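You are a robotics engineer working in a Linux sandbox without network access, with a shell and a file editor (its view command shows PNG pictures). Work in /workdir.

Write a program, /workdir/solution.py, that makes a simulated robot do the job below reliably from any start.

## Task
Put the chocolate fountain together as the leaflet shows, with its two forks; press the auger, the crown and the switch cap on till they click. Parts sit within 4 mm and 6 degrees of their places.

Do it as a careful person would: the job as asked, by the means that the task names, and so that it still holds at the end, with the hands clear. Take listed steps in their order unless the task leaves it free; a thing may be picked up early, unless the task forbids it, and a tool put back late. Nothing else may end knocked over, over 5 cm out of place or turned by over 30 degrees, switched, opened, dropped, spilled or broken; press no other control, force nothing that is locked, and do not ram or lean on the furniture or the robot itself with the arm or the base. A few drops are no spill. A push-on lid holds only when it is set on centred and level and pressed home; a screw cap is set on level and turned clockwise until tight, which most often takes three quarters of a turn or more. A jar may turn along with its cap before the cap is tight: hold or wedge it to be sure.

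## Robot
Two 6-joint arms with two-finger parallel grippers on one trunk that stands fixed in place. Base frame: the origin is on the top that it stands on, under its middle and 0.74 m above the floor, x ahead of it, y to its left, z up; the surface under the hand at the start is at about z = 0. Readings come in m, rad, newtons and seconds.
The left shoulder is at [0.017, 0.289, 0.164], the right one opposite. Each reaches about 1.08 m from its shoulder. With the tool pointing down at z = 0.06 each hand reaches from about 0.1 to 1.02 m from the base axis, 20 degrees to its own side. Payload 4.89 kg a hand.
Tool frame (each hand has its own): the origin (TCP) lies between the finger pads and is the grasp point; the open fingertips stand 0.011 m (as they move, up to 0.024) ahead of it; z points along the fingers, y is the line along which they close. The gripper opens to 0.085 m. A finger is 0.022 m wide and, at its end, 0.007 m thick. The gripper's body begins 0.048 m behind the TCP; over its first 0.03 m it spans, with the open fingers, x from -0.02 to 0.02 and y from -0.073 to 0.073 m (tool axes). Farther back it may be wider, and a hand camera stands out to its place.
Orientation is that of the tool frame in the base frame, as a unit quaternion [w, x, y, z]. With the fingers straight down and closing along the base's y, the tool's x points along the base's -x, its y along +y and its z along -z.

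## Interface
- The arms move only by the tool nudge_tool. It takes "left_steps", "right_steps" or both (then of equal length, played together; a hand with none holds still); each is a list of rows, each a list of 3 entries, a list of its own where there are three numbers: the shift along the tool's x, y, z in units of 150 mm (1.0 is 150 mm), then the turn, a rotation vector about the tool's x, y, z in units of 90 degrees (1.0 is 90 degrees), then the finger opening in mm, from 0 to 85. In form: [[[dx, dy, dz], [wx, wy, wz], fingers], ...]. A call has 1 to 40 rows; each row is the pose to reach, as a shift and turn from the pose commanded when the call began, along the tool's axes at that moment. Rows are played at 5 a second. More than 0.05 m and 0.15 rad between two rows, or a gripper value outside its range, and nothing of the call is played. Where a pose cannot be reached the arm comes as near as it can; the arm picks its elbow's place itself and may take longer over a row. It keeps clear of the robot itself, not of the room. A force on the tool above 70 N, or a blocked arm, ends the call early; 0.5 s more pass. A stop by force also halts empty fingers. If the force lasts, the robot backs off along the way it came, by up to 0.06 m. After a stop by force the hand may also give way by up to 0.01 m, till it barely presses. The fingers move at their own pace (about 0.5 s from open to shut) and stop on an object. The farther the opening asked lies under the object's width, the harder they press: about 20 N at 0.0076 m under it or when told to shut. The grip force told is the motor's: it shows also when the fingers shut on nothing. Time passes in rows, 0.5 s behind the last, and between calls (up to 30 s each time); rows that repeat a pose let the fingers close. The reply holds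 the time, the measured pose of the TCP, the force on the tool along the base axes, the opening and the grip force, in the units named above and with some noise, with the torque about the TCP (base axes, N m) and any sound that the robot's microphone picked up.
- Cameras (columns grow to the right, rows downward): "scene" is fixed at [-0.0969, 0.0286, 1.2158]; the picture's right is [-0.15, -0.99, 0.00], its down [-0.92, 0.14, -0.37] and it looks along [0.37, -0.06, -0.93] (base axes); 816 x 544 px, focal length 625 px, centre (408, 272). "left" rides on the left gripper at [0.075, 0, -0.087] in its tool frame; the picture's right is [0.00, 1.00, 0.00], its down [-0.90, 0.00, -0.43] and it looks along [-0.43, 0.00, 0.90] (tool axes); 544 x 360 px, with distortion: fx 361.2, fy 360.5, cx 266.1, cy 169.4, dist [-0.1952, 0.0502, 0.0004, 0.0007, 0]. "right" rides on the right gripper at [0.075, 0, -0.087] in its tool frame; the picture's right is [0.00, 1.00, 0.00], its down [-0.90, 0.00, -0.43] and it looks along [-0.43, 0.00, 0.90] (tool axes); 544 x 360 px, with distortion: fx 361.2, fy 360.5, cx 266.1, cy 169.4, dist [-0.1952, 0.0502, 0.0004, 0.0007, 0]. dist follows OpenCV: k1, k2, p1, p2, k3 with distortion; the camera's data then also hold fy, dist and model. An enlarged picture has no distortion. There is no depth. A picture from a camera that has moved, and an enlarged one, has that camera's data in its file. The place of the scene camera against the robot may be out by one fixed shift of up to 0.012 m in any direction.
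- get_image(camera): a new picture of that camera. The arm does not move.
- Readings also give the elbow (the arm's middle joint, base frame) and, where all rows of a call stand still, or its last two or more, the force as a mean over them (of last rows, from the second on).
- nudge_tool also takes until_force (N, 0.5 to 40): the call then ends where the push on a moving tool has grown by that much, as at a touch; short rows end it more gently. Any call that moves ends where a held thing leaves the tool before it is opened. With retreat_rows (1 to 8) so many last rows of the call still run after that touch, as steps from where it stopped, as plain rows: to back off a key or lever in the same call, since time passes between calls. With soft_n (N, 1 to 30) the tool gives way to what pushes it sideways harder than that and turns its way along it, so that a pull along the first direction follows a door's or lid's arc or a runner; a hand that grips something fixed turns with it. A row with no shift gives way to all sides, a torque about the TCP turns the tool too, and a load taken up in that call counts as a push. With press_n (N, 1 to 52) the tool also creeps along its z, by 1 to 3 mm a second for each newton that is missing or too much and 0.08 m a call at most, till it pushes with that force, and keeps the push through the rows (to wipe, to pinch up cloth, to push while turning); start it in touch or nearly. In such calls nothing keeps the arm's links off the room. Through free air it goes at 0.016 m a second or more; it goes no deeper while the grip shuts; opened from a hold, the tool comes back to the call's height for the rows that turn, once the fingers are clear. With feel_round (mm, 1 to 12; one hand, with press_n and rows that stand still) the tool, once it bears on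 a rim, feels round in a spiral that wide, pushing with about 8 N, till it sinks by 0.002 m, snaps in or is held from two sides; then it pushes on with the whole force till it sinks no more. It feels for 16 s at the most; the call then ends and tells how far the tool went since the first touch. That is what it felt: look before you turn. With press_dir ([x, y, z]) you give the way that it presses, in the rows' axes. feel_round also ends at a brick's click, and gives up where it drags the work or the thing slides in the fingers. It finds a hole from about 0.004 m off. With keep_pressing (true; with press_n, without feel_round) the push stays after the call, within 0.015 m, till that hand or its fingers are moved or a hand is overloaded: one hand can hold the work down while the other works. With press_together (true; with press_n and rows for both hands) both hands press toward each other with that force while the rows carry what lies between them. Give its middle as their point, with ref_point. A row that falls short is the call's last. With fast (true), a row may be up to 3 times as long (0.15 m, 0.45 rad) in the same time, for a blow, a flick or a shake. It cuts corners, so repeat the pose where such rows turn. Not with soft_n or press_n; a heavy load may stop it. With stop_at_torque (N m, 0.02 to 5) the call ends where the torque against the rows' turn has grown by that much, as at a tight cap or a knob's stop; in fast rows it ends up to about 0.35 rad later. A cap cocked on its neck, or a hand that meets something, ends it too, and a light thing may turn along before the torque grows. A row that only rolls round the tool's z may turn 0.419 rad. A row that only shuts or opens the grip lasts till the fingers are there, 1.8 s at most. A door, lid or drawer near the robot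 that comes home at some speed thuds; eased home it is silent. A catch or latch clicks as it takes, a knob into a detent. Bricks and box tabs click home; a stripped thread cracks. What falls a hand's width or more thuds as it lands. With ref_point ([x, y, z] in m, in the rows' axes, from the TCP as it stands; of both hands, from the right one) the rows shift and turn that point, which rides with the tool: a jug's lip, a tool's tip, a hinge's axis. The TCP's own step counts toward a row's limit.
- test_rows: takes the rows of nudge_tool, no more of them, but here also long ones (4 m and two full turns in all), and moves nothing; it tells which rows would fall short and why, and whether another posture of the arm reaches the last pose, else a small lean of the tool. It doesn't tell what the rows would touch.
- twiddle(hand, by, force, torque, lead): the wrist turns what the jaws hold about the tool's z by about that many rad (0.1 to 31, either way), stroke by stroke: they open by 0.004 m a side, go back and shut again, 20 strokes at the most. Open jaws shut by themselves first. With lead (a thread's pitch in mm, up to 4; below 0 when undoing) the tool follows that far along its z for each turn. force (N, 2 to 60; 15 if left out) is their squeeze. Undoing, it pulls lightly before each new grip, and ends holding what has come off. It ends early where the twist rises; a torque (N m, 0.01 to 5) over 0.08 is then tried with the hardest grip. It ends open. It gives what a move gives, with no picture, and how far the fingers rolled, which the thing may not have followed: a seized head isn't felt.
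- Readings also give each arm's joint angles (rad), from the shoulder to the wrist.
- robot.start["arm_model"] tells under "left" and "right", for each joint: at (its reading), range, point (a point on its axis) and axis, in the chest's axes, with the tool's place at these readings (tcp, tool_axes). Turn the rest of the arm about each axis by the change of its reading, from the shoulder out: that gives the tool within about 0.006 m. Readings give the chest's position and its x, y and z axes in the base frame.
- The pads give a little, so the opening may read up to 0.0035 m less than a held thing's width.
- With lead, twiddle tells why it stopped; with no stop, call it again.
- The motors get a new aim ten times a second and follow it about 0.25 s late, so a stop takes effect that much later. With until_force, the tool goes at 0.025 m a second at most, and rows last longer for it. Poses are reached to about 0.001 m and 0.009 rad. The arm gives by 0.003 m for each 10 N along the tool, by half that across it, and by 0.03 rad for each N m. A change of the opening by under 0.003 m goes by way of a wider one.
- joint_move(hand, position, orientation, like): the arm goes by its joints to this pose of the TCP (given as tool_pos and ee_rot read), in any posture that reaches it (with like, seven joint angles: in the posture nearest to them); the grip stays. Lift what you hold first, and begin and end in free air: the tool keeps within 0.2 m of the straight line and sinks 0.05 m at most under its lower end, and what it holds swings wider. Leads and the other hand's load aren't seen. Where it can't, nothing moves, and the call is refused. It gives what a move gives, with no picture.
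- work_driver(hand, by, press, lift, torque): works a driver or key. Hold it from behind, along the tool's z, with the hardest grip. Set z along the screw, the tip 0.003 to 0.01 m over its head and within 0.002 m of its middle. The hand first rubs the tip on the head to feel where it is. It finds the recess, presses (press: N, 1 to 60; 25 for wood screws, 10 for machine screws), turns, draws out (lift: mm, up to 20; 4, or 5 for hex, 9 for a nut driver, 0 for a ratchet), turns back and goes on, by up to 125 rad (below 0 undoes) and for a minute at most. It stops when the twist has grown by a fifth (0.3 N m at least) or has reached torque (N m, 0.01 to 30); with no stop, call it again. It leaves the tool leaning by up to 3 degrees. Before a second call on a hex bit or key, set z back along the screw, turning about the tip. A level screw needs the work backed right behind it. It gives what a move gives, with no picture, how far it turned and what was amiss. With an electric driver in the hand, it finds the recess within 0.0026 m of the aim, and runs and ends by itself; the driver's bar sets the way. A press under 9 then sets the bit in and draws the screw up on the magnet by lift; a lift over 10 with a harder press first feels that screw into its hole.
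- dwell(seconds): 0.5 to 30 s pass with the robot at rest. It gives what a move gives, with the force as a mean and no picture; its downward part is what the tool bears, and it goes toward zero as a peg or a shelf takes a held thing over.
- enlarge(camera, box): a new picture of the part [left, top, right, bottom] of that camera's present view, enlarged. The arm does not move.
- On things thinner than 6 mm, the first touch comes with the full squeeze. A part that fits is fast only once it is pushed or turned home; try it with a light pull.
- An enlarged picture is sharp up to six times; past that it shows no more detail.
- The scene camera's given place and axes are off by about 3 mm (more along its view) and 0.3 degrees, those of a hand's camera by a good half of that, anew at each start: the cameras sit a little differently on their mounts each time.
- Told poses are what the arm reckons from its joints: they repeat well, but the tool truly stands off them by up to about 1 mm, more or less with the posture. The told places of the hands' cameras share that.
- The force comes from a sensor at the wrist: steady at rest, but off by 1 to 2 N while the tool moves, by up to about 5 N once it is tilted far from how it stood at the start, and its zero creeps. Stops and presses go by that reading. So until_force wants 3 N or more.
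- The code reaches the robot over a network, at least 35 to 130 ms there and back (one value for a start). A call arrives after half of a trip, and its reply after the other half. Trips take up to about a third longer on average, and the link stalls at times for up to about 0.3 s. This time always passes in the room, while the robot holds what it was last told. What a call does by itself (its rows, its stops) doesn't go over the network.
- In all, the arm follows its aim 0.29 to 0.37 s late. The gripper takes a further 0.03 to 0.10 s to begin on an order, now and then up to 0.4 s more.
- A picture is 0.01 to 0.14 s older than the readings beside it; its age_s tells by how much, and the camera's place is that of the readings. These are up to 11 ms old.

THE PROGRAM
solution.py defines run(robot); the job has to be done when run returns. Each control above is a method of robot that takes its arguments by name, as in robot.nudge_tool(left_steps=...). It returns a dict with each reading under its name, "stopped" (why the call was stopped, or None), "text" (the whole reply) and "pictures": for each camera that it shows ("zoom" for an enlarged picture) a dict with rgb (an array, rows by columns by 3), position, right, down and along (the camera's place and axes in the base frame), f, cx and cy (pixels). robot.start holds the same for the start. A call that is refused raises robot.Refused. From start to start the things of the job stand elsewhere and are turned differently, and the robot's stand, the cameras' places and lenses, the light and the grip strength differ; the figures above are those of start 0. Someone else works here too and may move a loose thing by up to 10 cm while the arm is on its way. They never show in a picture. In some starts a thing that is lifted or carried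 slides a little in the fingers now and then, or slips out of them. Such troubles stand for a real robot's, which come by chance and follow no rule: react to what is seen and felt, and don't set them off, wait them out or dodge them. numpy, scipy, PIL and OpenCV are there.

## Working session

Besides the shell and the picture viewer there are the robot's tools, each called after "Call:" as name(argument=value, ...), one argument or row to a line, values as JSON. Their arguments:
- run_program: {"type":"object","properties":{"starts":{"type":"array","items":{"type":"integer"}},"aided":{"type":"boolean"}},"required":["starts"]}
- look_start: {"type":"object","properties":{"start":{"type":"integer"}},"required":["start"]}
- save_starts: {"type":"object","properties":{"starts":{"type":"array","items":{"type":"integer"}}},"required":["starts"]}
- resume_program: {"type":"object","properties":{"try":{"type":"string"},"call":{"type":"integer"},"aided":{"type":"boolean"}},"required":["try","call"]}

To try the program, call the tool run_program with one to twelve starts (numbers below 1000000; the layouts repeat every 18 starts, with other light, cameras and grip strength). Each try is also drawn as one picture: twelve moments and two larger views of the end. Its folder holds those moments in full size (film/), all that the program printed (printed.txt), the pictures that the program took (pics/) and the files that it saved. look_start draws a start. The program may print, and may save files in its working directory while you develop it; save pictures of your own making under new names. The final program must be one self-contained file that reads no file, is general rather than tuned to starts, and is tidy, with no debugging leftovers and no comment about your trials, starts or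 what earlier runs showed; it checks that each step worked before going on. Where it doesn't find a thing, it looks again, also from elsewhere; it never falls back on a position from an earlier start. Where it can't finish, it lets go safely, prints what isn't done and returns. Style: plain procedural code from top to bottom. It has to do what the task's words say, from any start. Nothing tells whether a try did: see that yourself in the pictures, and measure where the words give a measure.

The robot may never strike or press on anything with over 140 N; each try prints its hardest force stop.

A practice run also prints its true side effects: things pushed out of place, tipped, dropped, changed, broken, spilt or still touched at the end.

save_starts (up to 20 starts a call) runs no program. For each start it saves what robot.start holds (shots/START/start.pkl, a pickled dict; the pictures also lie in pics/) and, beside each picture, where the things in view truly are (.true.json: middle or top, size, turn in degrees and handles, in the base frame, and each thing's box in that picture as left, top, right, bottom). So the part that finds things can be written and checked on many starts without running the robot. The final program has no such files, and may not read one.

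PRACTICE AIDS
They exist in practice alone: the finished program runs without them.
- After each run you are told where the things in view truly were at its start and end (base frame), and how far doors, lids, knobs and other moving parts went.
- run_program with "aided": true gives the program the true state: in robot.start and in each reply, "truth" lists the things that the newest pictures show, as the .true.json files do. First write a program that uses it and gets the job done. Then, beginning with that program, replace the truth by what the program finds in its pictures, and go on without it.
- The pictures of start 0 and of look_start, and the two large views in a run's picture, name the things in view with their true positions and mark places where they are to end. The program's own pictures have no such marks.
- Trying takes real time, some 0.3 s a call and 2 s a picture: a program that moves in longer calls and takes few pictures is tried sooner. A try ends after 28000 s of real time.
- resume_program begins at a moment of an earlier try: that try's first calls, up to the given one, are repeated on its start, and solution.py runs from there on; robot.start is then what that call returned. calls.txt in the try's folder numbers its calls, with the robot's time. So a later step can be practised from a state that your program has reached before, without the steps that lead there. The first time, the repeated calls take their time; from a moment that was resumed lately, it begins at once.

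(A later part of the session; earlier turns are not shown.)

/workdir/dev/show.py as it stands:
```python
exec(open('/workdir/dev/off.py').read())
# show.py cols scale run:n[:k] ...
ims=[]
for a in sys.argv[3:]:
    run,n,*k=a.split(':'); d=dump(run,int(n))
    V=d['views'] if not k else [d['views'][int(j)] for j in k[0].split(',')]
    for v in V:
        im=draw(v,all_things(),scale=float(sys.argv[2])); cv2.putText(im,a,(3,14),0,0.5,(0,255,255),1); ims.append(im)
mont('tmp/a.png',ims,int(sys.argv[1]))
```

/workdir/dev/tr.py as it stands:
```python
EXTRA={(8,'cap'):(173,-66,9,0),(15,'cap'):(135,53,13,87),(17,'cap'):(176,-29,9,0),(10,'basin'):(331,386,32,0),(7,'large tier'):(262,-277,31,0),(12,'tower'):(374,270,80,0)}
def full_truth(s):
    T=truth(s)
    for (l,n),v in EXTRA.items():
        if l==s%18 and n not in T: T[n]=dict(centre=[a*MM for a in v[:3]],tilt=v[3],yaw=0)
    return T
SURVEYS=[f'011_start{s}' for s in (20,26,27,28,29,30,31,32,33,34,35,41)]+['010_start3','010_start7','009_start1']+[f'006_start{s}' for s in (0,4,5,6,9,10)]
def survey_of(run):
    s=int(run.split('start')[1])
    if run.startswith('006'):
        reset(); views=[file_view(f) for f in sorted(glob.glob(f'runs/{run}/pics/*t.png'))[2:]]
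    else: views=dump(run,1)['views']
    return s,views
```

```bash
cd /workdir && python3 dev/sum.py 017_start96 017_start97 017_start99 017_start103 | cut -c1-190; cat dev/t2.py; cat dev/ed.py
```

```text
--- 017_start96
 111  199    > {} [273.5 161.6 161. ] F [-0.9 -0.4 -1.1] o41.3 stopped in row 9 (left hand): the held thing left the tool; the commanded pose is now the measured one
 111  201   travel  FAILED left stopped in row 9 (left hand): the held thing left the tool; the commanded pose is now the measured one 
 111  201  carry #15 FAILED 
 113  204  empty_hand  EMPTY left 
 122  214  find_base_again #16 [332.2 -60.4  15. ] t0.0 base q0.64 d[0.1 0.2 0. ] (4s)
 137  243  look_round #17 basin ['0.74 [212.  235.7  31.8] t0.0', '0.59 [213.4 234.9  36.9] t1.8', '0.47 [211.5 240.9  57.6] t167.7', '0.47 [212.9 241.2  56.5] t168.1'] (3s)
 201  349    test_rows left hand would fall short: row 18, 19, 20, 21, 22 (row 18: the arm would meet the robot's body; short by 0.014 m and 0.035 rad; no clear posture reaches the last pose
 202  349    test_rows left hand would fall short: row 19, 20, 21, 22, 23, 24 (row 19: the arm would meet the robot's body; short by 0.01 m and 0.035 rad; no clear posture reaches the last p
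 203  349    test_rows left hand would fall short: row 20, 21, 22, 23 (row 20: the arm would meet the robot's body; short by 0.003 m and 0.017 rad; no clear posture reaches the last pose fro
 203  349   travel  FAILED left None 
 209  360  examine #32 left tower True mid [640.7 209.   20.3] t95.0: r0.56 q0.64 t95, r0.56 q0.64 t95, r0.56 q0.64 t95, r0.16 q0.20 t97, r0.18 q0.23 t86, r0.21 q0.21 t97, r0.52 q0.66 t95, r
 209  360  next_plan #33 tower: tower left 0.2 tilt -100 goal [346.  218.7  41. ] t95.0 (6s)
 224  394   bear_down  4N left 8.3 at [ 0.  -0.3] F [1.1 0.9 0.4] stop ['heard: snap'] 
 228  402  set_down  True [346.  218.7  41. ] t95.0 
 240  417  examine #37 left tower True mid [411.2 221.2  35.3] t95.0: r0.49 q0.68 t95, r0.49 q0.68 t95, r0.49 q0.68 t95, r0.18 q0.22 t90, r0.19 q0.21 t98, r0.18 q0.26 t94, r0.50 q0.71 t95, r
 251  442  seat_seen #42 seat [332.2 -60.4  77. ] t0.0 off [0. 0. 0.] basin q0.00 d[0. 0. 0.] | basin q0.00 d[0. 0. 0.] 
 257  455    > {'until_force': 6} [322.3 -49.6 164.5] F [-1.4  0.5 -1.8] o39.2 stopped in row 23 (left hand): the force on the tool changed by as much as was asked; the commanded pose now li
 257  460   bear_down  6N left 22.8 at [-0.3  1. ] F [-1.4  0.5 -1.8] stop [] 
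 259  462    bear_down  4N left 22.8 at [-0.3  0.9] F [-0.5  0.6 -2.1] stop [] 
 262  466    bear_down  4N left 20.8 at [0.1 0.1] F [-0.2  1.1 -3.6] stop [] 
 265  472   poke_round  from 22.8 to -0.2 by [-0.5  0.9  0. ] free [-0.3  0.7 -0. ] 
 265  472  insert  True off [-0.3  0.8 -0.3]  pokes 3
 407  720  seen_seated #78 green fork False green fork q0.25 d[ 0.6  0.4 -0. ] 
 442  779 cpu 108 s
--- 017_start97
 173  317    > {'until_force': 6} [333.9  40.9 178. ] F [ 0.  -1.7  0.8] o34.7 stopped in row 34 (right hand): the force on the tool changed by as much as was asked; the commanded pose now l
 309  570  seen_seated #66 green fork True green fork q0.31 d[-0.5 -0.4 -0.1] 
 334  616  seen_seated #73 yellow fork True yellow fork q0.32 d[0.7 1.2 0.1] 
 336  620 cpu 74 s
--- 017_start99
 173  316    > {'until_force': 6} [329.7  37.7 177.9] F [-1.2  0.9  0.9] o34.8 stopped in row 34 (right hand): the force on the tool changed by as much as was asked; the commanded pose now l
 269  488  examine #53 right crown True mid [167.3 -14.2  21.2] t75.0: r0.15 q0.41 t88, r0.40 q0.77 t74, r0.15 q0.31 t76, r0.17 q0.27 t153, r0.16 q0.27 t141, r0.14 q0.31 t95, r0.43 q0.74 t74
 269  488  next_plan #54 crown: crown left -1.3 tilt -80 goal [ 443.8 -131.3   33.2] t75.0 (18s)
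 286  541   bear_down  4N left 6.7 at [ 0.2 -0.4] F [0.1 0.4 0.1] stop [] 
 290  550  set_down  True [ 443.8 -131.3   33.2] t75.0 
 304  570  examine #58 right crown True mid [ 455.8 -133.2   36.2] t75.0: r0.45 q0.75 t75, r0.45 q0.75 t75, r0.45 q0.75 t75, r0.18 q0.30 t148, r0.18 q0.30 t148, r0.14 q0.26 t64, r0.47 q0.77 
 320  604  insert  True off [-0.  -0.1 -0.8]  pokes 1
 352  659  seen_seated #71 green fork False green fork q0.26 d[-0.1 -0.8 -0. ] 
 387  717 cpu 113 s
--- 017_start103
  71  136  next_plan #5 cap: auger right -0.3 tilt 0 goal [ 113.9 -157.8    0. ] t0.0 (10s)
  77  153  next_plan #7 cap: auger right -0.3 tilt 0 goal [ 113.9 -157.8    0. ] t0.0 (8s)
  92  185   bear_down  4N left 7.1 at [-0.5  0.6] F [ 0.2 -0.5  1. ] stop [] 
  94  188  set_down  True [ 113.9 -157.8    0. ] t0.0 
 112  225  take #13 cap False open 38.4/26.0 F0 cap q0.58 d[-0.5 -0.3 -0.1] | cap q0.54 d[ 0.1 -0.3 -0.5] | cap q0.80 d[0.2 0.1 0. ] 
 142  257  survey #14  
 148  277  examine #15 right cap False mid [ 420.1 -339.6   23.5] t0.0: r0.01 q0.10 t4, r0.04 q0.24 t117, r0.03 q0.23 t113, r0.03 q0.21 t114, r0.03 q0.23 t122, r0.05 q0.23 t110 
 157  290  look_round #16 cap ['0.52 [ 365.3 -388.8   22.9] t0.0', '0.40 [ 365.9 -388.6   23.4] t54.5', '0.40 [ 367.3 -389.3   24.5] t71.0', '0.38 [ 365.6 -388.6   22.4] t180.0'] 
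 185  340   bear_down  20N left -1.2 at [-0.1  0. ] F [1.  0.4 1.5] stop ['heard: snap'] 
 185  340  insert  True off [-0.2 -0.  -1.2]  pokes 1
 202  366  carry #28 FAILED 
 204  369  empty_hand  EMPTY left 
 213  380  find_base_again #29 [333.1 -60.6  15. ] t0.0 base q0.69 d[ 0.2 -0.   0. ] (3s)
 222  397  look_round #30 basin ['0.76 [222.2 205.1  31.9] t0.0', '0.65 [224.3 206.3  32.3] t0.0', '0.57 [223.3 206.   54.8] t179.4', '0.43 [236.1 205.2  33.3] t180.0'] 
 297  527    > {'until_force': 6} [333.7 -60.5 178.5] F [ 0.7 -0.7  0.8] o34.8 stopped in row 34 (right hand): the force on the tool changed by as much as was asked; the commanded pose now l
 365  645   check_grip #68 True grip [-17.2  -0.6  40.3] ty29.9 tx0.2 small tier q0.70 d[ 0.1 -0.6  0.1] | small tier q0.80 d[-0.  -0.1  0.4] 
 435  762  seen_seated #86 green fork False green fork q0.25 d[-0.  -0.7  0.1] 
 460  804  seen_seated #93 green fork False green fork q0.27 d[0.8 0.3 0. ] 
 490  835  survey #94  
 527  895 cpu 128 s
exec(open('/workdir/dev/off.py').read()); exec(open('/workdir/dev/tr.py').read())
def true_world(s):
    reset(); MOUNTED.clear(); T=full_truth(s); b=np.array(T['base']['centre'])*[1,1,0] if 'base' in T else np.array([0.333,0.04,0])
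    WORLD.update({'base':(b+BOARD_TOP*UP,EYE),'board':(b+[0.02,0,0],EYE),'back wall':(b+[0.414,0,0],EYE),'side wall':(b+[0,0.604,0],EYE)})
    if 'leaflet' in T: WORLD['leaflet']=(np.array(T['leaflet']['centre'])*[1,1,0]-[0.096,0,0],yawed(T['leaflet']['yaw']+90))
    for n in SURE:
        t=T[n]; ax=UP
        if t['tilt']>5:
            a=np.radians(t['yaw']-90); l=np.radians(t['tilt'])
            if t['tilt']<60:
                d=(np.array(t['centre'])-WORLD['board'][0])[:2]; k=np.argmax(abs(d)-BOARD_HALF); a=np.arctan2(*(np.sign(d)*np.eye(2)[k])[::-1])
            ax=np.array([np.sin(l)*np.cos(a),np.sin(l)*np.sin(a),np.cos(l)])
        note(n,(np.array(t['centre'])-ax*height(n)/2,frame_along(ax)))
    for h in SIDE: set_arm(h,np.array([0,-.55,1.75,1.2,1.57,0]))
    return T
def tilt_of(plan): A=plan['tool'][1]; return np.degrees(np.arctan2(np.hypot(*A[:2,2]),-A[2,2]))*np.sign(A[2,0] if abs(A[2,0])>1e-6 else 1)
def solve(n,verbose=True):
    out=''
    for k in range(4):
        t=time.time(); plan=next_plan(n)
        if not plan: return out+'%s NONE(%.0fs)'%(n,time.time()-t),False
        o=plan['name']
        out+='%s %s %.1f t%.0f%s'%(o[:3]+o[-1],plan['hand'][0],plan['merit'],tilt_of(plan),'(%.0fs)'%(time.time()-t) if time.time()-t>5 else '')
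        WORLD[o]=plan['goal'] or seat_of(n)
        if not plan['goal']: MOUNTED.append(n); return out,True
        out+=' ->%s l%.0f; '%((middle(o,plan['goal'])[:2]*1000).round().astype(int).tolist(),lean_of(plan['goal']))
    return out+'LOOP',False


if __name__=='__main__':
  for s in map(int,sys.argv[1:]):
    T=true_world(s); line='start %d: '%s; t=time.time()
    for n in STEPS:
        o,ok=solve(n); line+=o+' | '
        if not ok: WORLD[n]=seat_of(n); MOUNTED.append(n)
    print(line,'%.0fs'%(time.time()-t),flush=True)


def sub(f,a,b):
    s=open(f).read(); assert a in s,(f,a); open(f,'w').write(s.replace(a,b))
def redef(f,name,new):
    import re
    s=open(f).read()
    m=re.search(r'^(@lru_cache\(None\)\n)?def '+name+r'\(.*?(?=^(def |@lru|# ----|[A-Z_]+ = )|\Z)',s,re.S|re.M); assert m,(f,name)
    open(f,'w').write(s[:m.start()]+(new.strip('\n')+'\n\n\n' if new else '')+s[m.end():])
```

```bash
cd /workdir && grep -h seen_seated runs/01[67]_*/log.txt | awk '{n=$5; if($6=="tier"||$6=="fork") n=$5"_"$6; for(i=1;i<=NF;i++) if($i ~ /^q[0-9]/) print n, substr($i,2)}' | sort -k1,1 -k2,2n | awk '{a[$1]=a[$1]" "$2} END{for(k in a) print k":"a[k]}'; ls runs/017_start95 | head -5; ls runs/017_start95/film
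```

```text
crown: 0.64 0.68 0.68 0.69 0.70 0.70 0.71 0.71 0.72 0.72 0.72 0.72 0.72 0.72 0.73 0.74 0.74 0.75 0.75 0.76 0.77 0.78 0.80
green_fork: 0.21 0.25 0.25 0.26 0.27 0.31 0.36 0.46 0.65 0.66 0.67 0.71 0.72 0.72 0.72 0.74 0.74 0.74 0.77 0.77 0.77 0.78 0.78 0.78
cap: 0.70 0.74 0.77 0.79 0.80 0.80 0.80 0.81 0.81 0.82 0.82 0.82 0.83 0.84 0.84 0.84 0.84 0.85 0.85 0.86 0.86 0.86 0.88 0.89
basin: 0.51 0.55 0.60 0.62 0.62 0.63 0.64 0.64 0.66 0.67 0.67 0.68 0.68 0.71 0.76 0.76 0.77 0.79 0.79 0.79 0.80 0.80 0.81 0.81
middle_tier: 0.30 0.42 0.44 0.44 0.45 0.45 0.45 0.46 0.46 0.46 0.48 0.50 0.51 0.51 0.52 0.52 0.52 0.52 0.53 0.57 0.57 0.57 0.60
small_tier: 0.30 0.35 0.35 0.36 0.36 0.37 0.38 0.39 0.39 0.40 0.41 0.41 0.41 0.43 0.45 0.46 0.47 0.48 0.50 0.51 0.53 0.55 0.55
auger: 0.63 0.63 0.63 0.65 0.66 0.66 0.66 0.67 0.68 0.68 0.69 0.69 0.69 0.70 0.71 0.72 0.72 0.72 0.72 0.72 0.72 0.76 0.78 0.80
yellow_fork: 0.32 0.48 0.51 0.52 0.64 0.65 0.66 0.66 0.66 0.68 0.68 0.68 0.70 0.70 0.71 0.71 0.71 0.72 0.72 0.73 0.73 0.74 0.76
large_tier: 0.67 0.68 0.68 0.68 0.70 0.70 0.72 0.72 0.72 0.73 0.73 0.73 0.73 0.73 0.73 0.74 0.75 0.75 0.75 0.76 0.76 0.76 0.77
tower: 0.58 0.58 0.59 0.61 0.61 0.62 0.62 0.62 0.63 0.63 0.64 0.64 0.66 0.69 0.70 0.71 0.71 0.71 0.72 0.72 0.75 0.75 0.81
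calls.txt
d001_survey_.pkl
d002_calibrate_left.pkl
d003_calibrate_right.pkl
d004_examine_cap.pkl
00_0s.png
01_51s.png
02_97s.png
03_145s.png
04_206s.png
05_290s.png
06_459s.png
07_649s.png
08_936s.png
09_1095s.png
10_1280s.png
11_1444s.png
```

```bash
cd /workdir && export OMP_NUM_THREADS=1 OPENBLAS_NUM_THREADS=1 && grep -H "seen_seated" runs/01[67]_*/log.txt | grep -E "q0\.(2|3[0-6])" | cut -c1-130; python3 dev/show.py 3 1 017_start96:78 017_start99:71 017_start103:86 017_start103:93 017_start97:66 017_start97:73
```

```text
runs/016_start82/log.txt: 305  575  seen_seated #57 small tier True small tier q0.36 d[-0.  -0.1  0. ] 
runs/016_start84/log.txt: 347  649  seen_seated #71 green fork True green fork q0.36 d[2.4 0.3 0.1] 
runs/016_start85/log.txt: 283  509  seen_seated #59 small tier True small tier q0.35 d[ 0.2 -0.4  0.1] 
runs/016_start88/log.txt: 343  636  seen_seated #71 green fork False green fork q0.21 d[ 0.  -0.1 -0.1] 
runs/017_start102/log.txt: 310  591  seen_seated #57 middle tier True middle tier q0.30 d[0.1 0.1 0.5] 
runs/017_start103/log.txt: 435  762  seen_seated #86 green fork False green fork q0.25 d[-0.  -0.7  0.1] 
runs/017_start103/log.txt: 460  804  seen_seated #93 green fork False green fork q0.27 d[0.8 0.3 0. ] 
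runs/017_start107/log.txt: 250  460  seen_seated #52 small tier True small tier q0.36 d[0.1 0.1 0.1] 
runs/017_start92/log.txt: 251  465  seen_seated #52 small tier True small tier q0.35 d[0.2 0.  0.1] 
runs/017_start93/log.txt: 256  458  seen_seated #54 small tier True small tier q0.30 d[ 0.6 -0.6  0. ] 
runs/017_start96/log.txt: 407  720  seen_seated #78 green fork False green fork q0.25 d[ 0.6  0.4 -0. ] 
runs/017_start97/log.txt: 309  570  seen_seated #66 green fork True green fork q0.31 d[-0.5 -0.4 -0.1] 
runs/017_start97/log.txt: 334  616  seen_seated #73 yellow fork True yellow fork q0.32 d[0.7 1.2 0.1] 
runs/017_start99/log.txt: 352  659  seen_seated #71 green fork False green fork q0.26 d[-0.1 -0.8 -0. ] 
```

View /workdir/tmp/a.png

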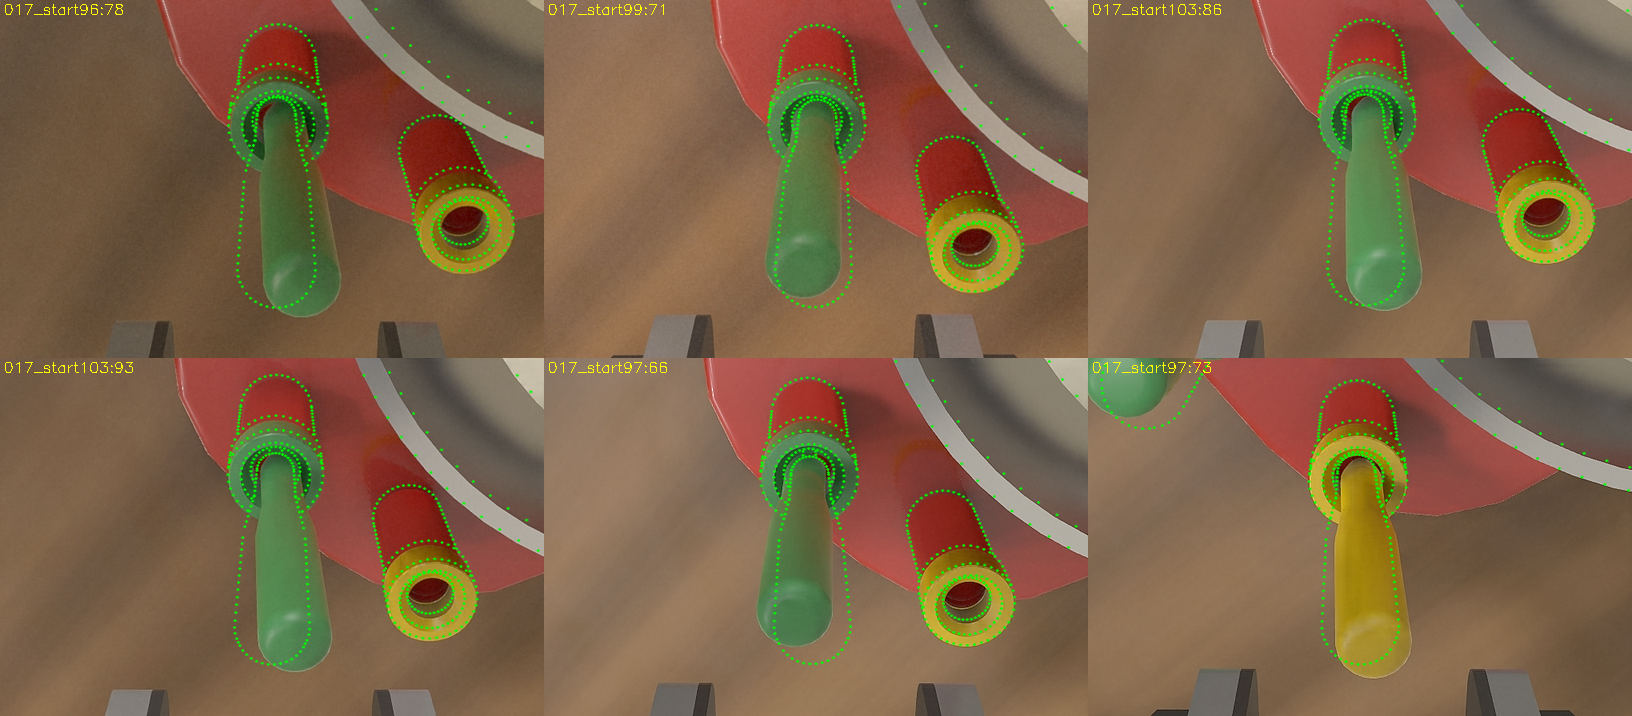

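```bash
cd /workdir && export OMP_NUM_THREADS=1 OPENBLAS_NUM_THREADS=1 && python3 dev/show.py 3 1 017_start102:57 017_start93:54 017_start92:52 016_start85:59 016_start82:57 017_start107:52; cat src/40_vision.py
```

```text
# ---------------------------------------------------------------------------
# Pictures
# ---------------------------------------------------------------------------

MOUNT = {hand: np.zeros(6) for hand in SIDE}    # each camera's shift and turn off its told place
MOUNT_SLACK = np.array([1.5 * MM, 1.5 * MM, 2.5 * MM, 0.003, 0.003, 0.003])
WOOD = {}                                       # hand: the table's colour in its camera
BLANK = -1.0                                    # marks pixels that show a thing already known


def camera(view):
    error = MOUNT[view["hand"]]
    return view["position"] + error[:3] @ view["axes"] + BIAS[view["hand"]], turn(error[3:]).T @ view["axes"]


def project(view, points):
    """Columns, rows and depths."""
    eye, axes = camera(view)
    local = (points - eye.astype(points.dtype)) @ axes.T.astype(points.dtype)
    depth = np.maximum(local[..., 2], 0.01)
    x, y = np.clip(local[..., 0] / depth, -3, 3), np.clip(local[..., 1] / depth, -3, 3)
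    if "dist" in view:
        k1, k2, p1, p2, k3 = map(float, view["dist"])
        square = x * x + y * y
        gain = 1 + square * (k1 + square * (k2 + square * k3)) + 2 * (p1 * y + p2 * x)
        x, y = x * gain + p2 * square, y * gain + p1 * square
    return view["f"] * x + view["cx"], view.get("fy", view["f"]) * y + view["cy"], depth


def sample(image, columns, rows, blend=cv2.INTER_LINEAR):
    count = columns.size
    maps = np.zeros((2, -(-max(count, 1) // 1024) * 1024), np.float32)
    maps[:, :count] = columns.ravel(), rows.ravel()
    values = cv2.remap(image, *maps.reshape(2, -1, 1024), blend)
    return values.reshape(-1, *image.shape[2:])[:count].reshape(*columns.shape, *image.shape[2:])


def view_from(hand, picture):
    """A picture, with the depth at which the robot itself blocks each pixel."""
    view = dict(picture, hand=hand, axes=np.array([picture[key] for key in ("right", "down", "along")]), cache={})
    view["log"] = np.log(cv2.GaussianBlur(picture["rgb"].astype(np.float32), (0, 0), 0.7) + 10)
    pole = [(-0.232 * rise, 0, 0.11 + rise, 0.024) for rise in np.arange(0, 0.7, 0.025)]
    balls = [pole, [(x, 0, 0.103, 0.036) for x in np.linspace(-0.09, 0.045, 6)], [(0, 0, 0.03, 0.058)]]
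    for side in SIDE:
        balls += [placed(hand_balls(round(NOW[side + "_opening"], 3))[:-2], tool_now(side))[0] + [0, 0, 0, 0.8 * MM],
                  arm_balls(side, joints_now(side))[0] + [0, 0, 0, 0.008]]
    balls = np.concatenate(balls)
    columns, rows, depths = project(view, balls[:, :3])
    view["blocked"] = np.full(view["log"].shape[:2], 9.0, np.float32)
    for k in np.argsort(-depths):
        if depths[k] > balls[k, 3] + 0.02:
            cv2.circle(view["blocked"], (int(columns[k]), int(rows[k])), int(view["f"] * balls[k, 3] / depths[k]) + 1,
                       float(depths[k] - balls[k, 3]), -1)
    view["blocked"][[0, 1, -2, -1]] = view["blocked"][:, [0, 1, -2, -1]] = 0
    return view


def unexplained(views, things):
    """The pictures with these things blanked out."""
    blanked = []
    for view in views:
        blocked, (eye, axes) = cv2.erode(view["blocked"], np.ones((7, 7))), camera(view)
        for name, pose in things.items():
            for points in cover_points(name):
                points = pose[0] + points @ pose[1].T
                local = (points - eye) @ axes.T
                ahead = np.hypot(local[:, 0], local[:, 1]) < 1.6 * local[:, 2]
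                if ahead.sum() > 2:
                    hull = cv2.convexHull(np.int32(np.stack(project(view, points[ahead])[:2], -1)))
                    cv2.fillConvexPoly(blocked, hull, BLANK)
                    cv2.polylines(blocked, [hull], True, BLANK, 1 + int(0.005 * view["f"] / np.median(local[ahead, 2])))
        blanked.append(dict(view, blocked=blocked))
    return blanked


@lru_cache(None)
def cover_points(name):
    """Sets of points whose outlines cover a thing in a picture."""
    if name == "base":
        return [grid(np.linspace(-0.07, 0.07, 8), np.linspace(-0.13, 0.13, 12), 0.013)] + [
            part_balls(piece)[:, :3] + offset for piece, offset in PIECES[name]]
    if name == "leaflet":
        return [np.concatenate([grid(np.zeros(1), np.linspace(-1, 1, 15) * LEAFLET_HALF) + share * LEAFLET_SIDE
                                for share in np.linspace(0, 1, 12)])]
    if name.endswith("wall"):
        along = EYE[1] if name == "back wall" else EYE[0]
        strip = np.array([span * along + rise * UP for span in (0, 0.05, 0.1) for rise in np.arange(0, 0.6, 0.04)])
        return [strip + start * along for start in np.arange(-1, 1, 0.1)]
    return [part_balls(name)[:, :3]] if name in PIECES else []


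def in_sight(view, columns, rows, depths):
    return depths < sample(view["blocked"], columns, rows, cv2.INTER_NEAREST)


def shades(pixels):
    """Redness, greenness and brightness."""
    red, green, blue = np.moveaxis(pixels, -1, 0)
    return np.stack([red - blue, green - (red + blue) / 2, green], -1)


def learn_wood(hand, views):
    pixels = shades(np.concatenate([view["log"][view["blocked"] > 1][::7] for view in views if view["hand"] == hand]))
    wood = (pixels[:, 0] > np.percentile(pixels[:, 0], 40)) & (abs(pixels[:, 1] - np.median(pixels[:, 1])) < 0.1)
    WOOD[hand] = np.median(pixels[wood], 0)


def colour_map(view, colour):
    """How much each pixel looks like this colour, from 0 to 1."""
    if colour not in view["cache"]:
        redness, greenness, brightness = np.moveaxis(shades(view["log"]) - WOOD[view["hand"]], -1, 0)
        plain = (0.15 - abs(greenness)) / 0.1
        contrast = cv2.blur(abs(brightness - cv2.blur(brightness, (9, 9))), (5, 5))
        evidence = {"wood": [(redness + 0.22) / 0.1],
                    "pale": [(-0.16 - redness) / 0.14, plain],
                    "shiny": [np.maximum((-0.16 - redness) / 0.14, (contrast - 0.1) / 0.08), plain],
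                    "cream": [(-0.12 - redness) / 0.1, (brightness + 0.1) / 0.3, plain],
                    "white": [(-0.24 - redness) / 0.14, (brightness + 0.2) / 0.3, plain],
                    "black": [(-0.22 - redness) / 0.14, (0.2 - brightness) / 0.4, plain],
                    "red": [(-0.14 - greenness) / 0.1],
                    "green": [(greenness - 0.1) / 0.1, (0.2 - redness) / 0.2],
                    "yellow": [(greenness - 0.12) / 0.1, (redness - 0.25) / 0.2]}[colour]
        view["cache"][colour] = np.clip(0.5 + np.min(evidence, 0), 0, 1).astype(np.float32)
    return view["cache"][colour]


def edge_map(view, blur):
    """The edges' directions as doubled angles, of length 1 at a strong edge; the blur is in pixels."""
    if blur not in view["cache"]:
        smooth = cv2.GaussianBlur(view["log"], (0, 0), 0.5 * blur)
        dx, dy = (cv2.Sobel(smooth, cv2.CV_32F, k, 1 - k) / 8 for k in (1, 0))
        xx, yy, xy = ((a * b).sum(-1) for a, b in ((dx, dx), (dy, dy), (dx, dy)))
        field = np.dstack([xx - yy, 2 * xy]) / (xx + yy + (0.1 / (1 + blur)) ** 2)[..., None]
        view["cache"][blur] = cv2.GaussianBlur(field, (0, 0), 0.5 * blur)
    return view["cache"][blur]


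# ---------------------------------------------------------------------------
# Outlines, and fitting them to pictures
# ---------------------------------------------------------------------------

COLOURS = {"cap": "black", "basin": "pale", "auger": "white", "tower": "shiny", "large tier": "cream",
           "middle tier": "cream", "small tier": "cream", "crown": "shiny", "green fork": "green",
           "yellow fork": "yellow", "motor": "red", "switch": "pale", "base": "red", "leaflet": "white",
           "board": "wood", "back wall": "pale", "side wall": "pale"}

# Things with straight edges: lines of corners along these, and points on their face.
LEAFLET_SIDE = np.array([LEAFLET_DEPTH, 0, LEAFLET_HEIGHT])
STRAIGHT = {
    "leaflet": ([[0.6 * LEAFLET_SIDE + [0, LEAFLET_HALF, 0], [0, LEAFLET_HALF, 0.002], [0, -LEAFLET_HALF, 0.002],
                  0.6 * LEAFLET_SIDE - [0, LEAFLET_HALF, 0]]],
                [[0.004, y, 0.008] for y in np.linspace(-0.2, 0.2, 12)]),
    "board": ([[[x, y, BOARD_TOP] for x, y in BOARD_HALF * [[1, 1], [1, -1], [-1, -1], [-1, 1], [1, 1]]]],
              [[0, 0.3, BOARD_TOP], [0, -0.3, BOARD_TOP]]),
    "back wall": ([[[0, -0.55, 0], [0, 0.55, 0]]], [[0, y, 0.025] for y in np.linspace(-0.55, 0.55, 12)]),
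    "side wall": ([[[-0.25, 0, 0], [0.3, 0, 0]]], [[x, 0, 0.025] for x in np.linspace(-0.25, 0.3, 12)]),
}


def hidden_by(corners, points, eye):
    """Whether a round body stands between points and the eye, all in its own frame."""
    ray = unit(eye - points)
    rise = np.where(abs(ray[:, 2:]) < 1e-5, 1e-5, ray[:, 2:])
    (r, z), (dr, dz) = corners[:, :2].T, (np.roll(corners, -1, 0) - corners)[:, :2].T
    slope = (ray[:, :2] / rise)[:, None]
    start, along = points[:, None, :2] + slope * (z - points[:, 2:])[..., None], slope * dz[:, None]
    a, b, c = (along ** 2).sum(-1) - dr ** 2, (start * along).sum(-1) - r * dr, (start ** 2).sum(-1) - r ** 2
    with np.errstate(invalid="ignore", divide="ignore"):
        shares = (-b + np.sqrt(b * b - a * c) * [[[1]], [[-1]]]) / a
        return ((shares >= 0) & (shares <= 1) & ((z + shares * dz - points[:, 2:]) / rise > 0.5 * MM)).any((0, 2))


def round_outline(piece, eye):
    """The rims and flanks of a round piece as seen from an eye in its frame: points, tangents and weights."""
    corners = PROFILES[piece]
    bearing, distance = np.arctan2(eye[1], eye[0]), max(np.hypot(*eye[:2]), 1e-6)
    found = []
    sides = (np.roll(corners, -1, 0) - corners)[:, :2]
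    for (r, z, weight), (dr, dz), (dr_before, dz_before) in zip(corners, sides, np.roll(sides, 1, 0)):
        if weight:
            angles = bearing + np.linspace(0, 2 * np.pi, 30 + int(r / MM), endpoint=False)
            x, y = np.cos(angles), np.sin(angles)
            out, up = x * eye[0] + y * eye[1] - r, eye[2] - z
            shows = (weight > 0) | ((out * dz - up * dr) * (out * dz_before - up * dr_before) < 0)
            weights = np.full(len(x), abs(weight) * np.sqrt(r) * 12 / len(x))
            found.append(np.c_[r * x, r * y, z + 0 * x, -y, x, 0 * x, weights][shows])
        if abs(dz) > 2 * MM and r > 0 and abs(r + (eye[2] - z) * dr / dz) < distance:
            length = np.hypot(dr, dz)
            count = 1 + int(length / 0.003)
            shares = (np.arange(count) + 0.5)[:, None] / count
            for angle in bearing + np.array([1, -1]) * np.arccos((r + (eye[2] - z) * dr / dz) / distance):
                spoke = np.array([np.cos(angle), np.sin(angle), 0])
                flank = dr * spoke + dz * UP
                found.append(np.c_[r * spoke + z * UP + shares * flank, np.tile(flank / length, (count, 1)),
                                   np.full(count, 10 * length / count)])
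    found = np.concatenate(found)
    found[:, 6] *= np.linalg.norm(np.cross(found[:, 3:6], unit(eye - found[:, :3])), axis=1)
    return found[~hidden_by(corners, found[:, :3], eye)]


def straight_outline(name):
    found = []
    for corners in np.array(STRAIGHT[name][0], float):
        for start, end in zip(corners, corners[1:]):
            points = np.linspace(start, end, int(np.linalg.norm(end - start) / 0.012))[1:-1]
            found.append(np.c_[points, np.tile(unit(end - start), (len(points), 1)), np.ones(len(points))])
    return np.concatenate(found)


def outline(name, pose, eye):
    local_eye = (eye - pose[0]) @ pose[1]
    found = np.concatenate([straight_outline(name)] if name in STRAIGHT else
                           [round_outline(piece, local_eye - offset) + np.r_[offset, 0, 0, 0, 0]
                            for piece, offset in PIECES[name]])
    return pose[0] + found[:, :3] @ pose[1].T, found[:, 3:6] @ pose[1].T, found[:, 6]


def unobstructed(points, eye, things):
    """Whether the lines of sight pass the things."""
    clear = np.ones(len(points), bool)
    for name, pose in things.items():
        local, local_eye = (points - pose[0]) @ pose[1], (eye - pose[0]) @ pose[1]
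        for planes in BODIES.get(name, ()):
            here, there = (ends @ planes[:, :3].T - planes[:, 3] + 2.5 * MM for ends in (local, local_eye))
            shares = here / np.where(here == there, 1e-9, here - there)
            clear &= np.where(here > there, shares, 0).max(1) >= np.where(here > there, 1, np.minimum(shares, 1)).min(1)
        for piece, offset in PIECES.get(name, ()):
            centre = offset + height(piece) / 2 * UP - local
            aside = np.linalg.norm(np.cross(centre, unit(local_eye - local)), axis=1)
            near = aside < np.hypot(radius(piece), height(piece) / 2)
            if near.any():
                clear[near] &= ~hidden_by(PROFILES[piece], local[near] - offset, local_eye - offset)
    return clear


def evenly(rows, weights, count):
    marks = np.cumsum(weights)
    return rows[np.searchsorted(marks, (np.arange(count) + 0.5) / count * marks[-1])]


@lru_cache(None)
def templates(piece):
    """Edge points, their tangents and surface points, for eyes 0, 4, ... 180 degrees off the axis toward x."""
    corners = PROFILES[piece]
    skin = []
    for start, end in zip(corners[:, :2], np.roll(corners[:, :2], -1, 0)):
        count = 1 + int(np.linalg.norm(end - start) * (start[0] + end[0]) / 2 / radius(piece) * 1500)
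        r, z = (start + RANDOM.uniform(0.15, 0.85, (count, 1)) * (end - start)).T
        angles = RANDOM.uniform(0, 2 * np.pi, count)
        dr, dz = unit(end - start)
        skin.append(np.c_[r * np.cos(angles), r * np.sin(angles), z, dz * np.cos(angles), dz * np.sin(angles),
                          np.full(count, -dr)])
    skin = np.concatenate(skin)
    edges, faces = [], []
    for angle in np.radians(np.arange(0, 181, 4)):
        toward = np.array([np.sin(angle), 0, np.cos(angle)])
        eye = 0.35 * toward + height(piece) / 2 * UP
        found = round_outline(piece, eye)
        edges.append(evenly(found[:, :6], found[:, 6], 72))
        faces.append(evenly(skin[:, :3], abs(skin[:, 3:] @ toward) * ~hidden_by(corners, skin[:, :3], eye), 24))
    return np.float32(edges), np.float32(faces)


def posed_templates(name, poses, eye, every):
    """Edge points, tangents and surface points in the room, for a batch of poses."""
    places, axes = poses
    if name in STRAIGHT:
        edges, faces = straight_outline(name)[None, ::every], np.array(STRAIGHT[name][1])[None]
    else:
        z, toward = axes[..., 2], unit(eye - middle(name, poses))
        y = unit(np.cross(z, toward) + 1e-7)
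        axes = np.stack([np.cross(y, z), y, z], -1)
        index = np.round(degrees_between(z, toward) / 4).astype(int)
        edges, faces = (table[:, ::every][index] for table in templates(PIECES[name][0][0]))
    places, axes = np.float32(places[:, None]), np.float32(axes.transpose(0, 2, 1))
    edges, faces = np.float32(edges), np.float32(faces)
    return places + edges[..., :3] @ axes, edges[..., 3:6] @ axes, places + faces @ axes


def rate(name, poses, views, grain, every=1):
    """How well each pose agrees with the pictures' edges and colours, at a coarseness in metres."""
    if name == "base":
        pieces = PIECES[name] + [(part, (WORLD[part][0] - WORLD[name][0]) @ WORLD[name][1]) for part in MOUNTED[:2]]
        return sum(rate(piece, (poses[0] + poses[1] @ offset, poses[1]), views, grain, every)
                   for piece, offset in pieces) / len(pieces)
    sums = np.zeros((4, len(poses[0])))
    for view in views:
        columns, rows, depths = project(view, poses[0])
        margin = 9999 if name in STRAIGHT else view["f"] * 0.1 / depths
        high, wide = np.array(view["blocked"].shape) / 2
        near = np.flatnonzero((abs(columns - wide) < wide + margin) & (abs(rows - high) < high + margin))
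        if not len(near):
            continue
        blur = float(2 ** np.clip(np.round(np.log2(grain * view["f"] / np.median(depths[near]))), 0, 4))
        for batch in np.array_split(near, 1 + len(near) // 4000):
            points, tangents, faces = posed_templates(name, picked(poses, batch), camera(view)[0], every)
            at, ahead, on_face = project(view, points), project(view, points + tangents * MM), project(view, faces)
            du, dv = ahead[0] - at[0], ahead[1] - at[1]
            field, seen = sample(edge_map(view, blur), *at[:2]), in_sight(view, *at)
            agree = (field[..., 0] * (dv * dv - du * du) - field[..., 1] * 2 * du * dv) / (du * du + dv * dv + 1e-9)
            face_seen = in_sight(view, *on_face)
            tint = sample(colour_map(view, COLOURS[name]), *on_face[:2]) if name in COLOURS else 1
            counted = seen + 0.5 * (sample(view["blocked"], *at[:2], cv2.INTER_NEAREST) == BLANK)
            sums[:, batch] += (agree * seen).mean(1), counted.mean(1), (tint * face_seen).mean(1), face_seen.mean(1)
    return sums[0] / (sums[1] + 0.1 + 0.07 * len(views)) * (0.25 + 0.75 * sums[2] / (sums[3] + 0.01))


def slack(shift, lean=0.0, spin=0.0, axes=EYE):
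    """How far a pose may be off, as columns of (shift, turn); the angles are in degrees."""
    sizes = np.r_[np.ones(3) * shift, np.radians(np.r_[np.ones(2) * lean, spin])]
    return np.kron(np.eye(2), axes) * sizes


def nudged(pose, change, pivot):
    spin = turn(change[..., 3:])
    return pivot + change[..., :3] + spin @ (pose[0] - pivot), spin @ pose[1]


def pivot_of(name, pose):
    return middle(name, pose) if name in PIECES else pose[0]


def climb(name, pose, views, freedom, grains, pivot=None):
    """Random search round a pose, ever finer; gives the best pose and its rating."""
    pivot = pivot_of(name, pose) if pivot is None else pivot
    best, spread = np.zeros(6), np.eye(6)
    for grain in np.repeat(grains, 2):
        tries = best + np.r_[np.zeros((1, 6)), RANDOM.normal(size=(250, 6)) @ spread]
        ratings = rate(name, nudged(pose, tries @ freedom.T, pivot), views, grain)
        order = np.argsort(0.004 * (tries ** 2).sum(1) - ratings)[:25]
        best, spread = tries[order[:4]].mean(0), (tries[order] - tries[order].mean(0)).T
        spread = np.linalg.cholesky(spread @ spread.T / 25 + 1e-4 * np.eye(6)).T
    return nudged(pose, freedom @ best, pivot), ratings[order[0]]


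def edges_across(name, pose, view, reach, things):
    """Looks across the outline; gives its points, normals and weights, and the offsets and strengths of edges."""
    eye = camera(view)[0]
    points, tangents, weights = outline(name, pose, eye)
    keep = in_sight(view, *project(view, points))
    share = weights[keep].sum() / weights.sum()
    if share < 0.15:
        return None
    keep[keep] = unobstructed(points[keep], eye, things)
    if keep.sum() < 12:
        return None
    points, tangents, weights = points[keep], tangents[keep], weights[keep] / weights.sum()
    normals = unit(np.cross(tangents, points - eye))
    pixel = np.median(project(view, points)[2]) / view["f"]
    step = max(0.6 * pixel, 0.08 * MM)
    offsets = np.arange(-int(reach / step) - 6, int(reach / step) + 7) * step
    probes = (points[:, None, None] + offsets[:, None, None] * normals[:, None, None]
              + np.linspace(-1, 1, 5)[:, None] * min(3 * pixel, 1.2 * MM) * tangents[:, None, None])
    values = sample(view["log"], *project(view, probes)[:2]).mean(2)
    slopes = np.linalg.norm(values[:, 3:] - values[:, :-3], axis=-1)
    before, here, after = slopes[:, :-2], slopes[:, 1:-1], slopes[:, 2:]
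    peaks = (here > before) & (here >= after)
    where = offsets[2:-3] + step * (0.5 + (after - before) / np.maximum(4 * here - 2 * before - 2 * after, 1e-9))
    return points, normals, weights, np.where(peaks, where, 1.0), peaks * here ** 2 / (here ** 2 + 0.07 ** 2), pixel


def mount_gains(view, points, normals):
    """How far points seem to move along the normals for each unit of the camera mount's slack."""
    eye, axes = camera(view)
    return np.c_[normals @ axes.T, np.cross(points - eye, normals) @ axes.T] * -MOUNT_SLACK


def fit(name, pose, views, freedom, pivot=None, mount_of=None):
    """Least squares on the nearest edges; gives the pose and the share of the outline that lies on edges.

    Each picture may be a little off by itself.  With `mount_of` (a hand), that camera's mount is fitted as well."""
    pivot = pivot_of(name, pose) if pivot is None else pivot
    things = {**WORLD, **{held: compose(tool_now(hand), grip) for hand, (held, grip) in HELD.items()}}
    things = {other: things[other] for other in things
              if other not in (name, "table", "back wall", "side wall") and name not in dict(PIECES.get(other, ()))}
    sights = [pivot - camera(view)[0] for view in views]
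    wobbles = [frame_along(unit(sight)) * [0.3 * MM * (len(views) > 1), 0.3 * MM * (len(views) > 1),
                                           0.1 * MM / radius(name) * np.linalg.norm(sight) * (not mount_of)]
               for sight in sights]
    solution, fitted, quality = np.zeros(12 + 3 * len(views)), pose, 0.0
    if mount_of:
        solution[6:12] = MOUNT[mount_of] / MOUNT_SLACK
    for reach in (2 * MM, 1 * MM, 0.6 * MM):
        found = []
        for k, (view, wobble) in enumerate(zip(views, wobbles)):
            own = slice(12 + 3 * k, 15 + 3 * k)
            edges = edges_across(name, (fitted[0] + wobble @ solution[own], fitted[1]), view, reach, things)
            if edges:
                points, normals, *rest = edges
                gains = np.zeros((len(points), len(solution)))
                gains[:, :6] = np.c_[normals, np.cross(points - pivot, normals)] @ freedom
                gains[:, 6:12] = mount_gains(view, points, normals) * bool(mount_of)
                gains[:, own] = normals @ wobble
                found.append((gains, gains @ solution, *rest))
        if not found:
            return pose, 0.0
        for width in reach * np.array([0.6, 0.5, 0.4, 0.3, 0.3]):
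            matrix, pull, matched = np.eye(len(solution)), np.zeros(len(solution)), np.zeros(2)
            for gains, before, weights, where, strengths, pixel in found:
                wanted = where + before[:, None]
                misses = (wanted - (gains @ solution)[:, None]) / np.hypot(width, pixel / 2)
                votes = strengths * np.exp(-0.5 * misses ** 2)
                trust = 40 * weights / (votes.sum(1) + 0.15) / ((0.25 * MM) ** 2 + pixel ** 2 / 4)
                matrix += gains.T @ (gains * (trust * votes.sum(1))[:, None])
                pull += gains.T @ (trust * (votes * wanted).sum(1))
                matched += weights @ votes.max(1), weights.sum()
            solution, quality = np.linalg.solve(matrix, pull), matched[0] / (matched[1] + 0.05)
        fitted = nudged(pose, freedom @ solution[:6], pivot)
        if mount_of:
            MOUNT[mount_of] = solution[6:12] * MOUNT_SLACK
    return fitted, quality
```

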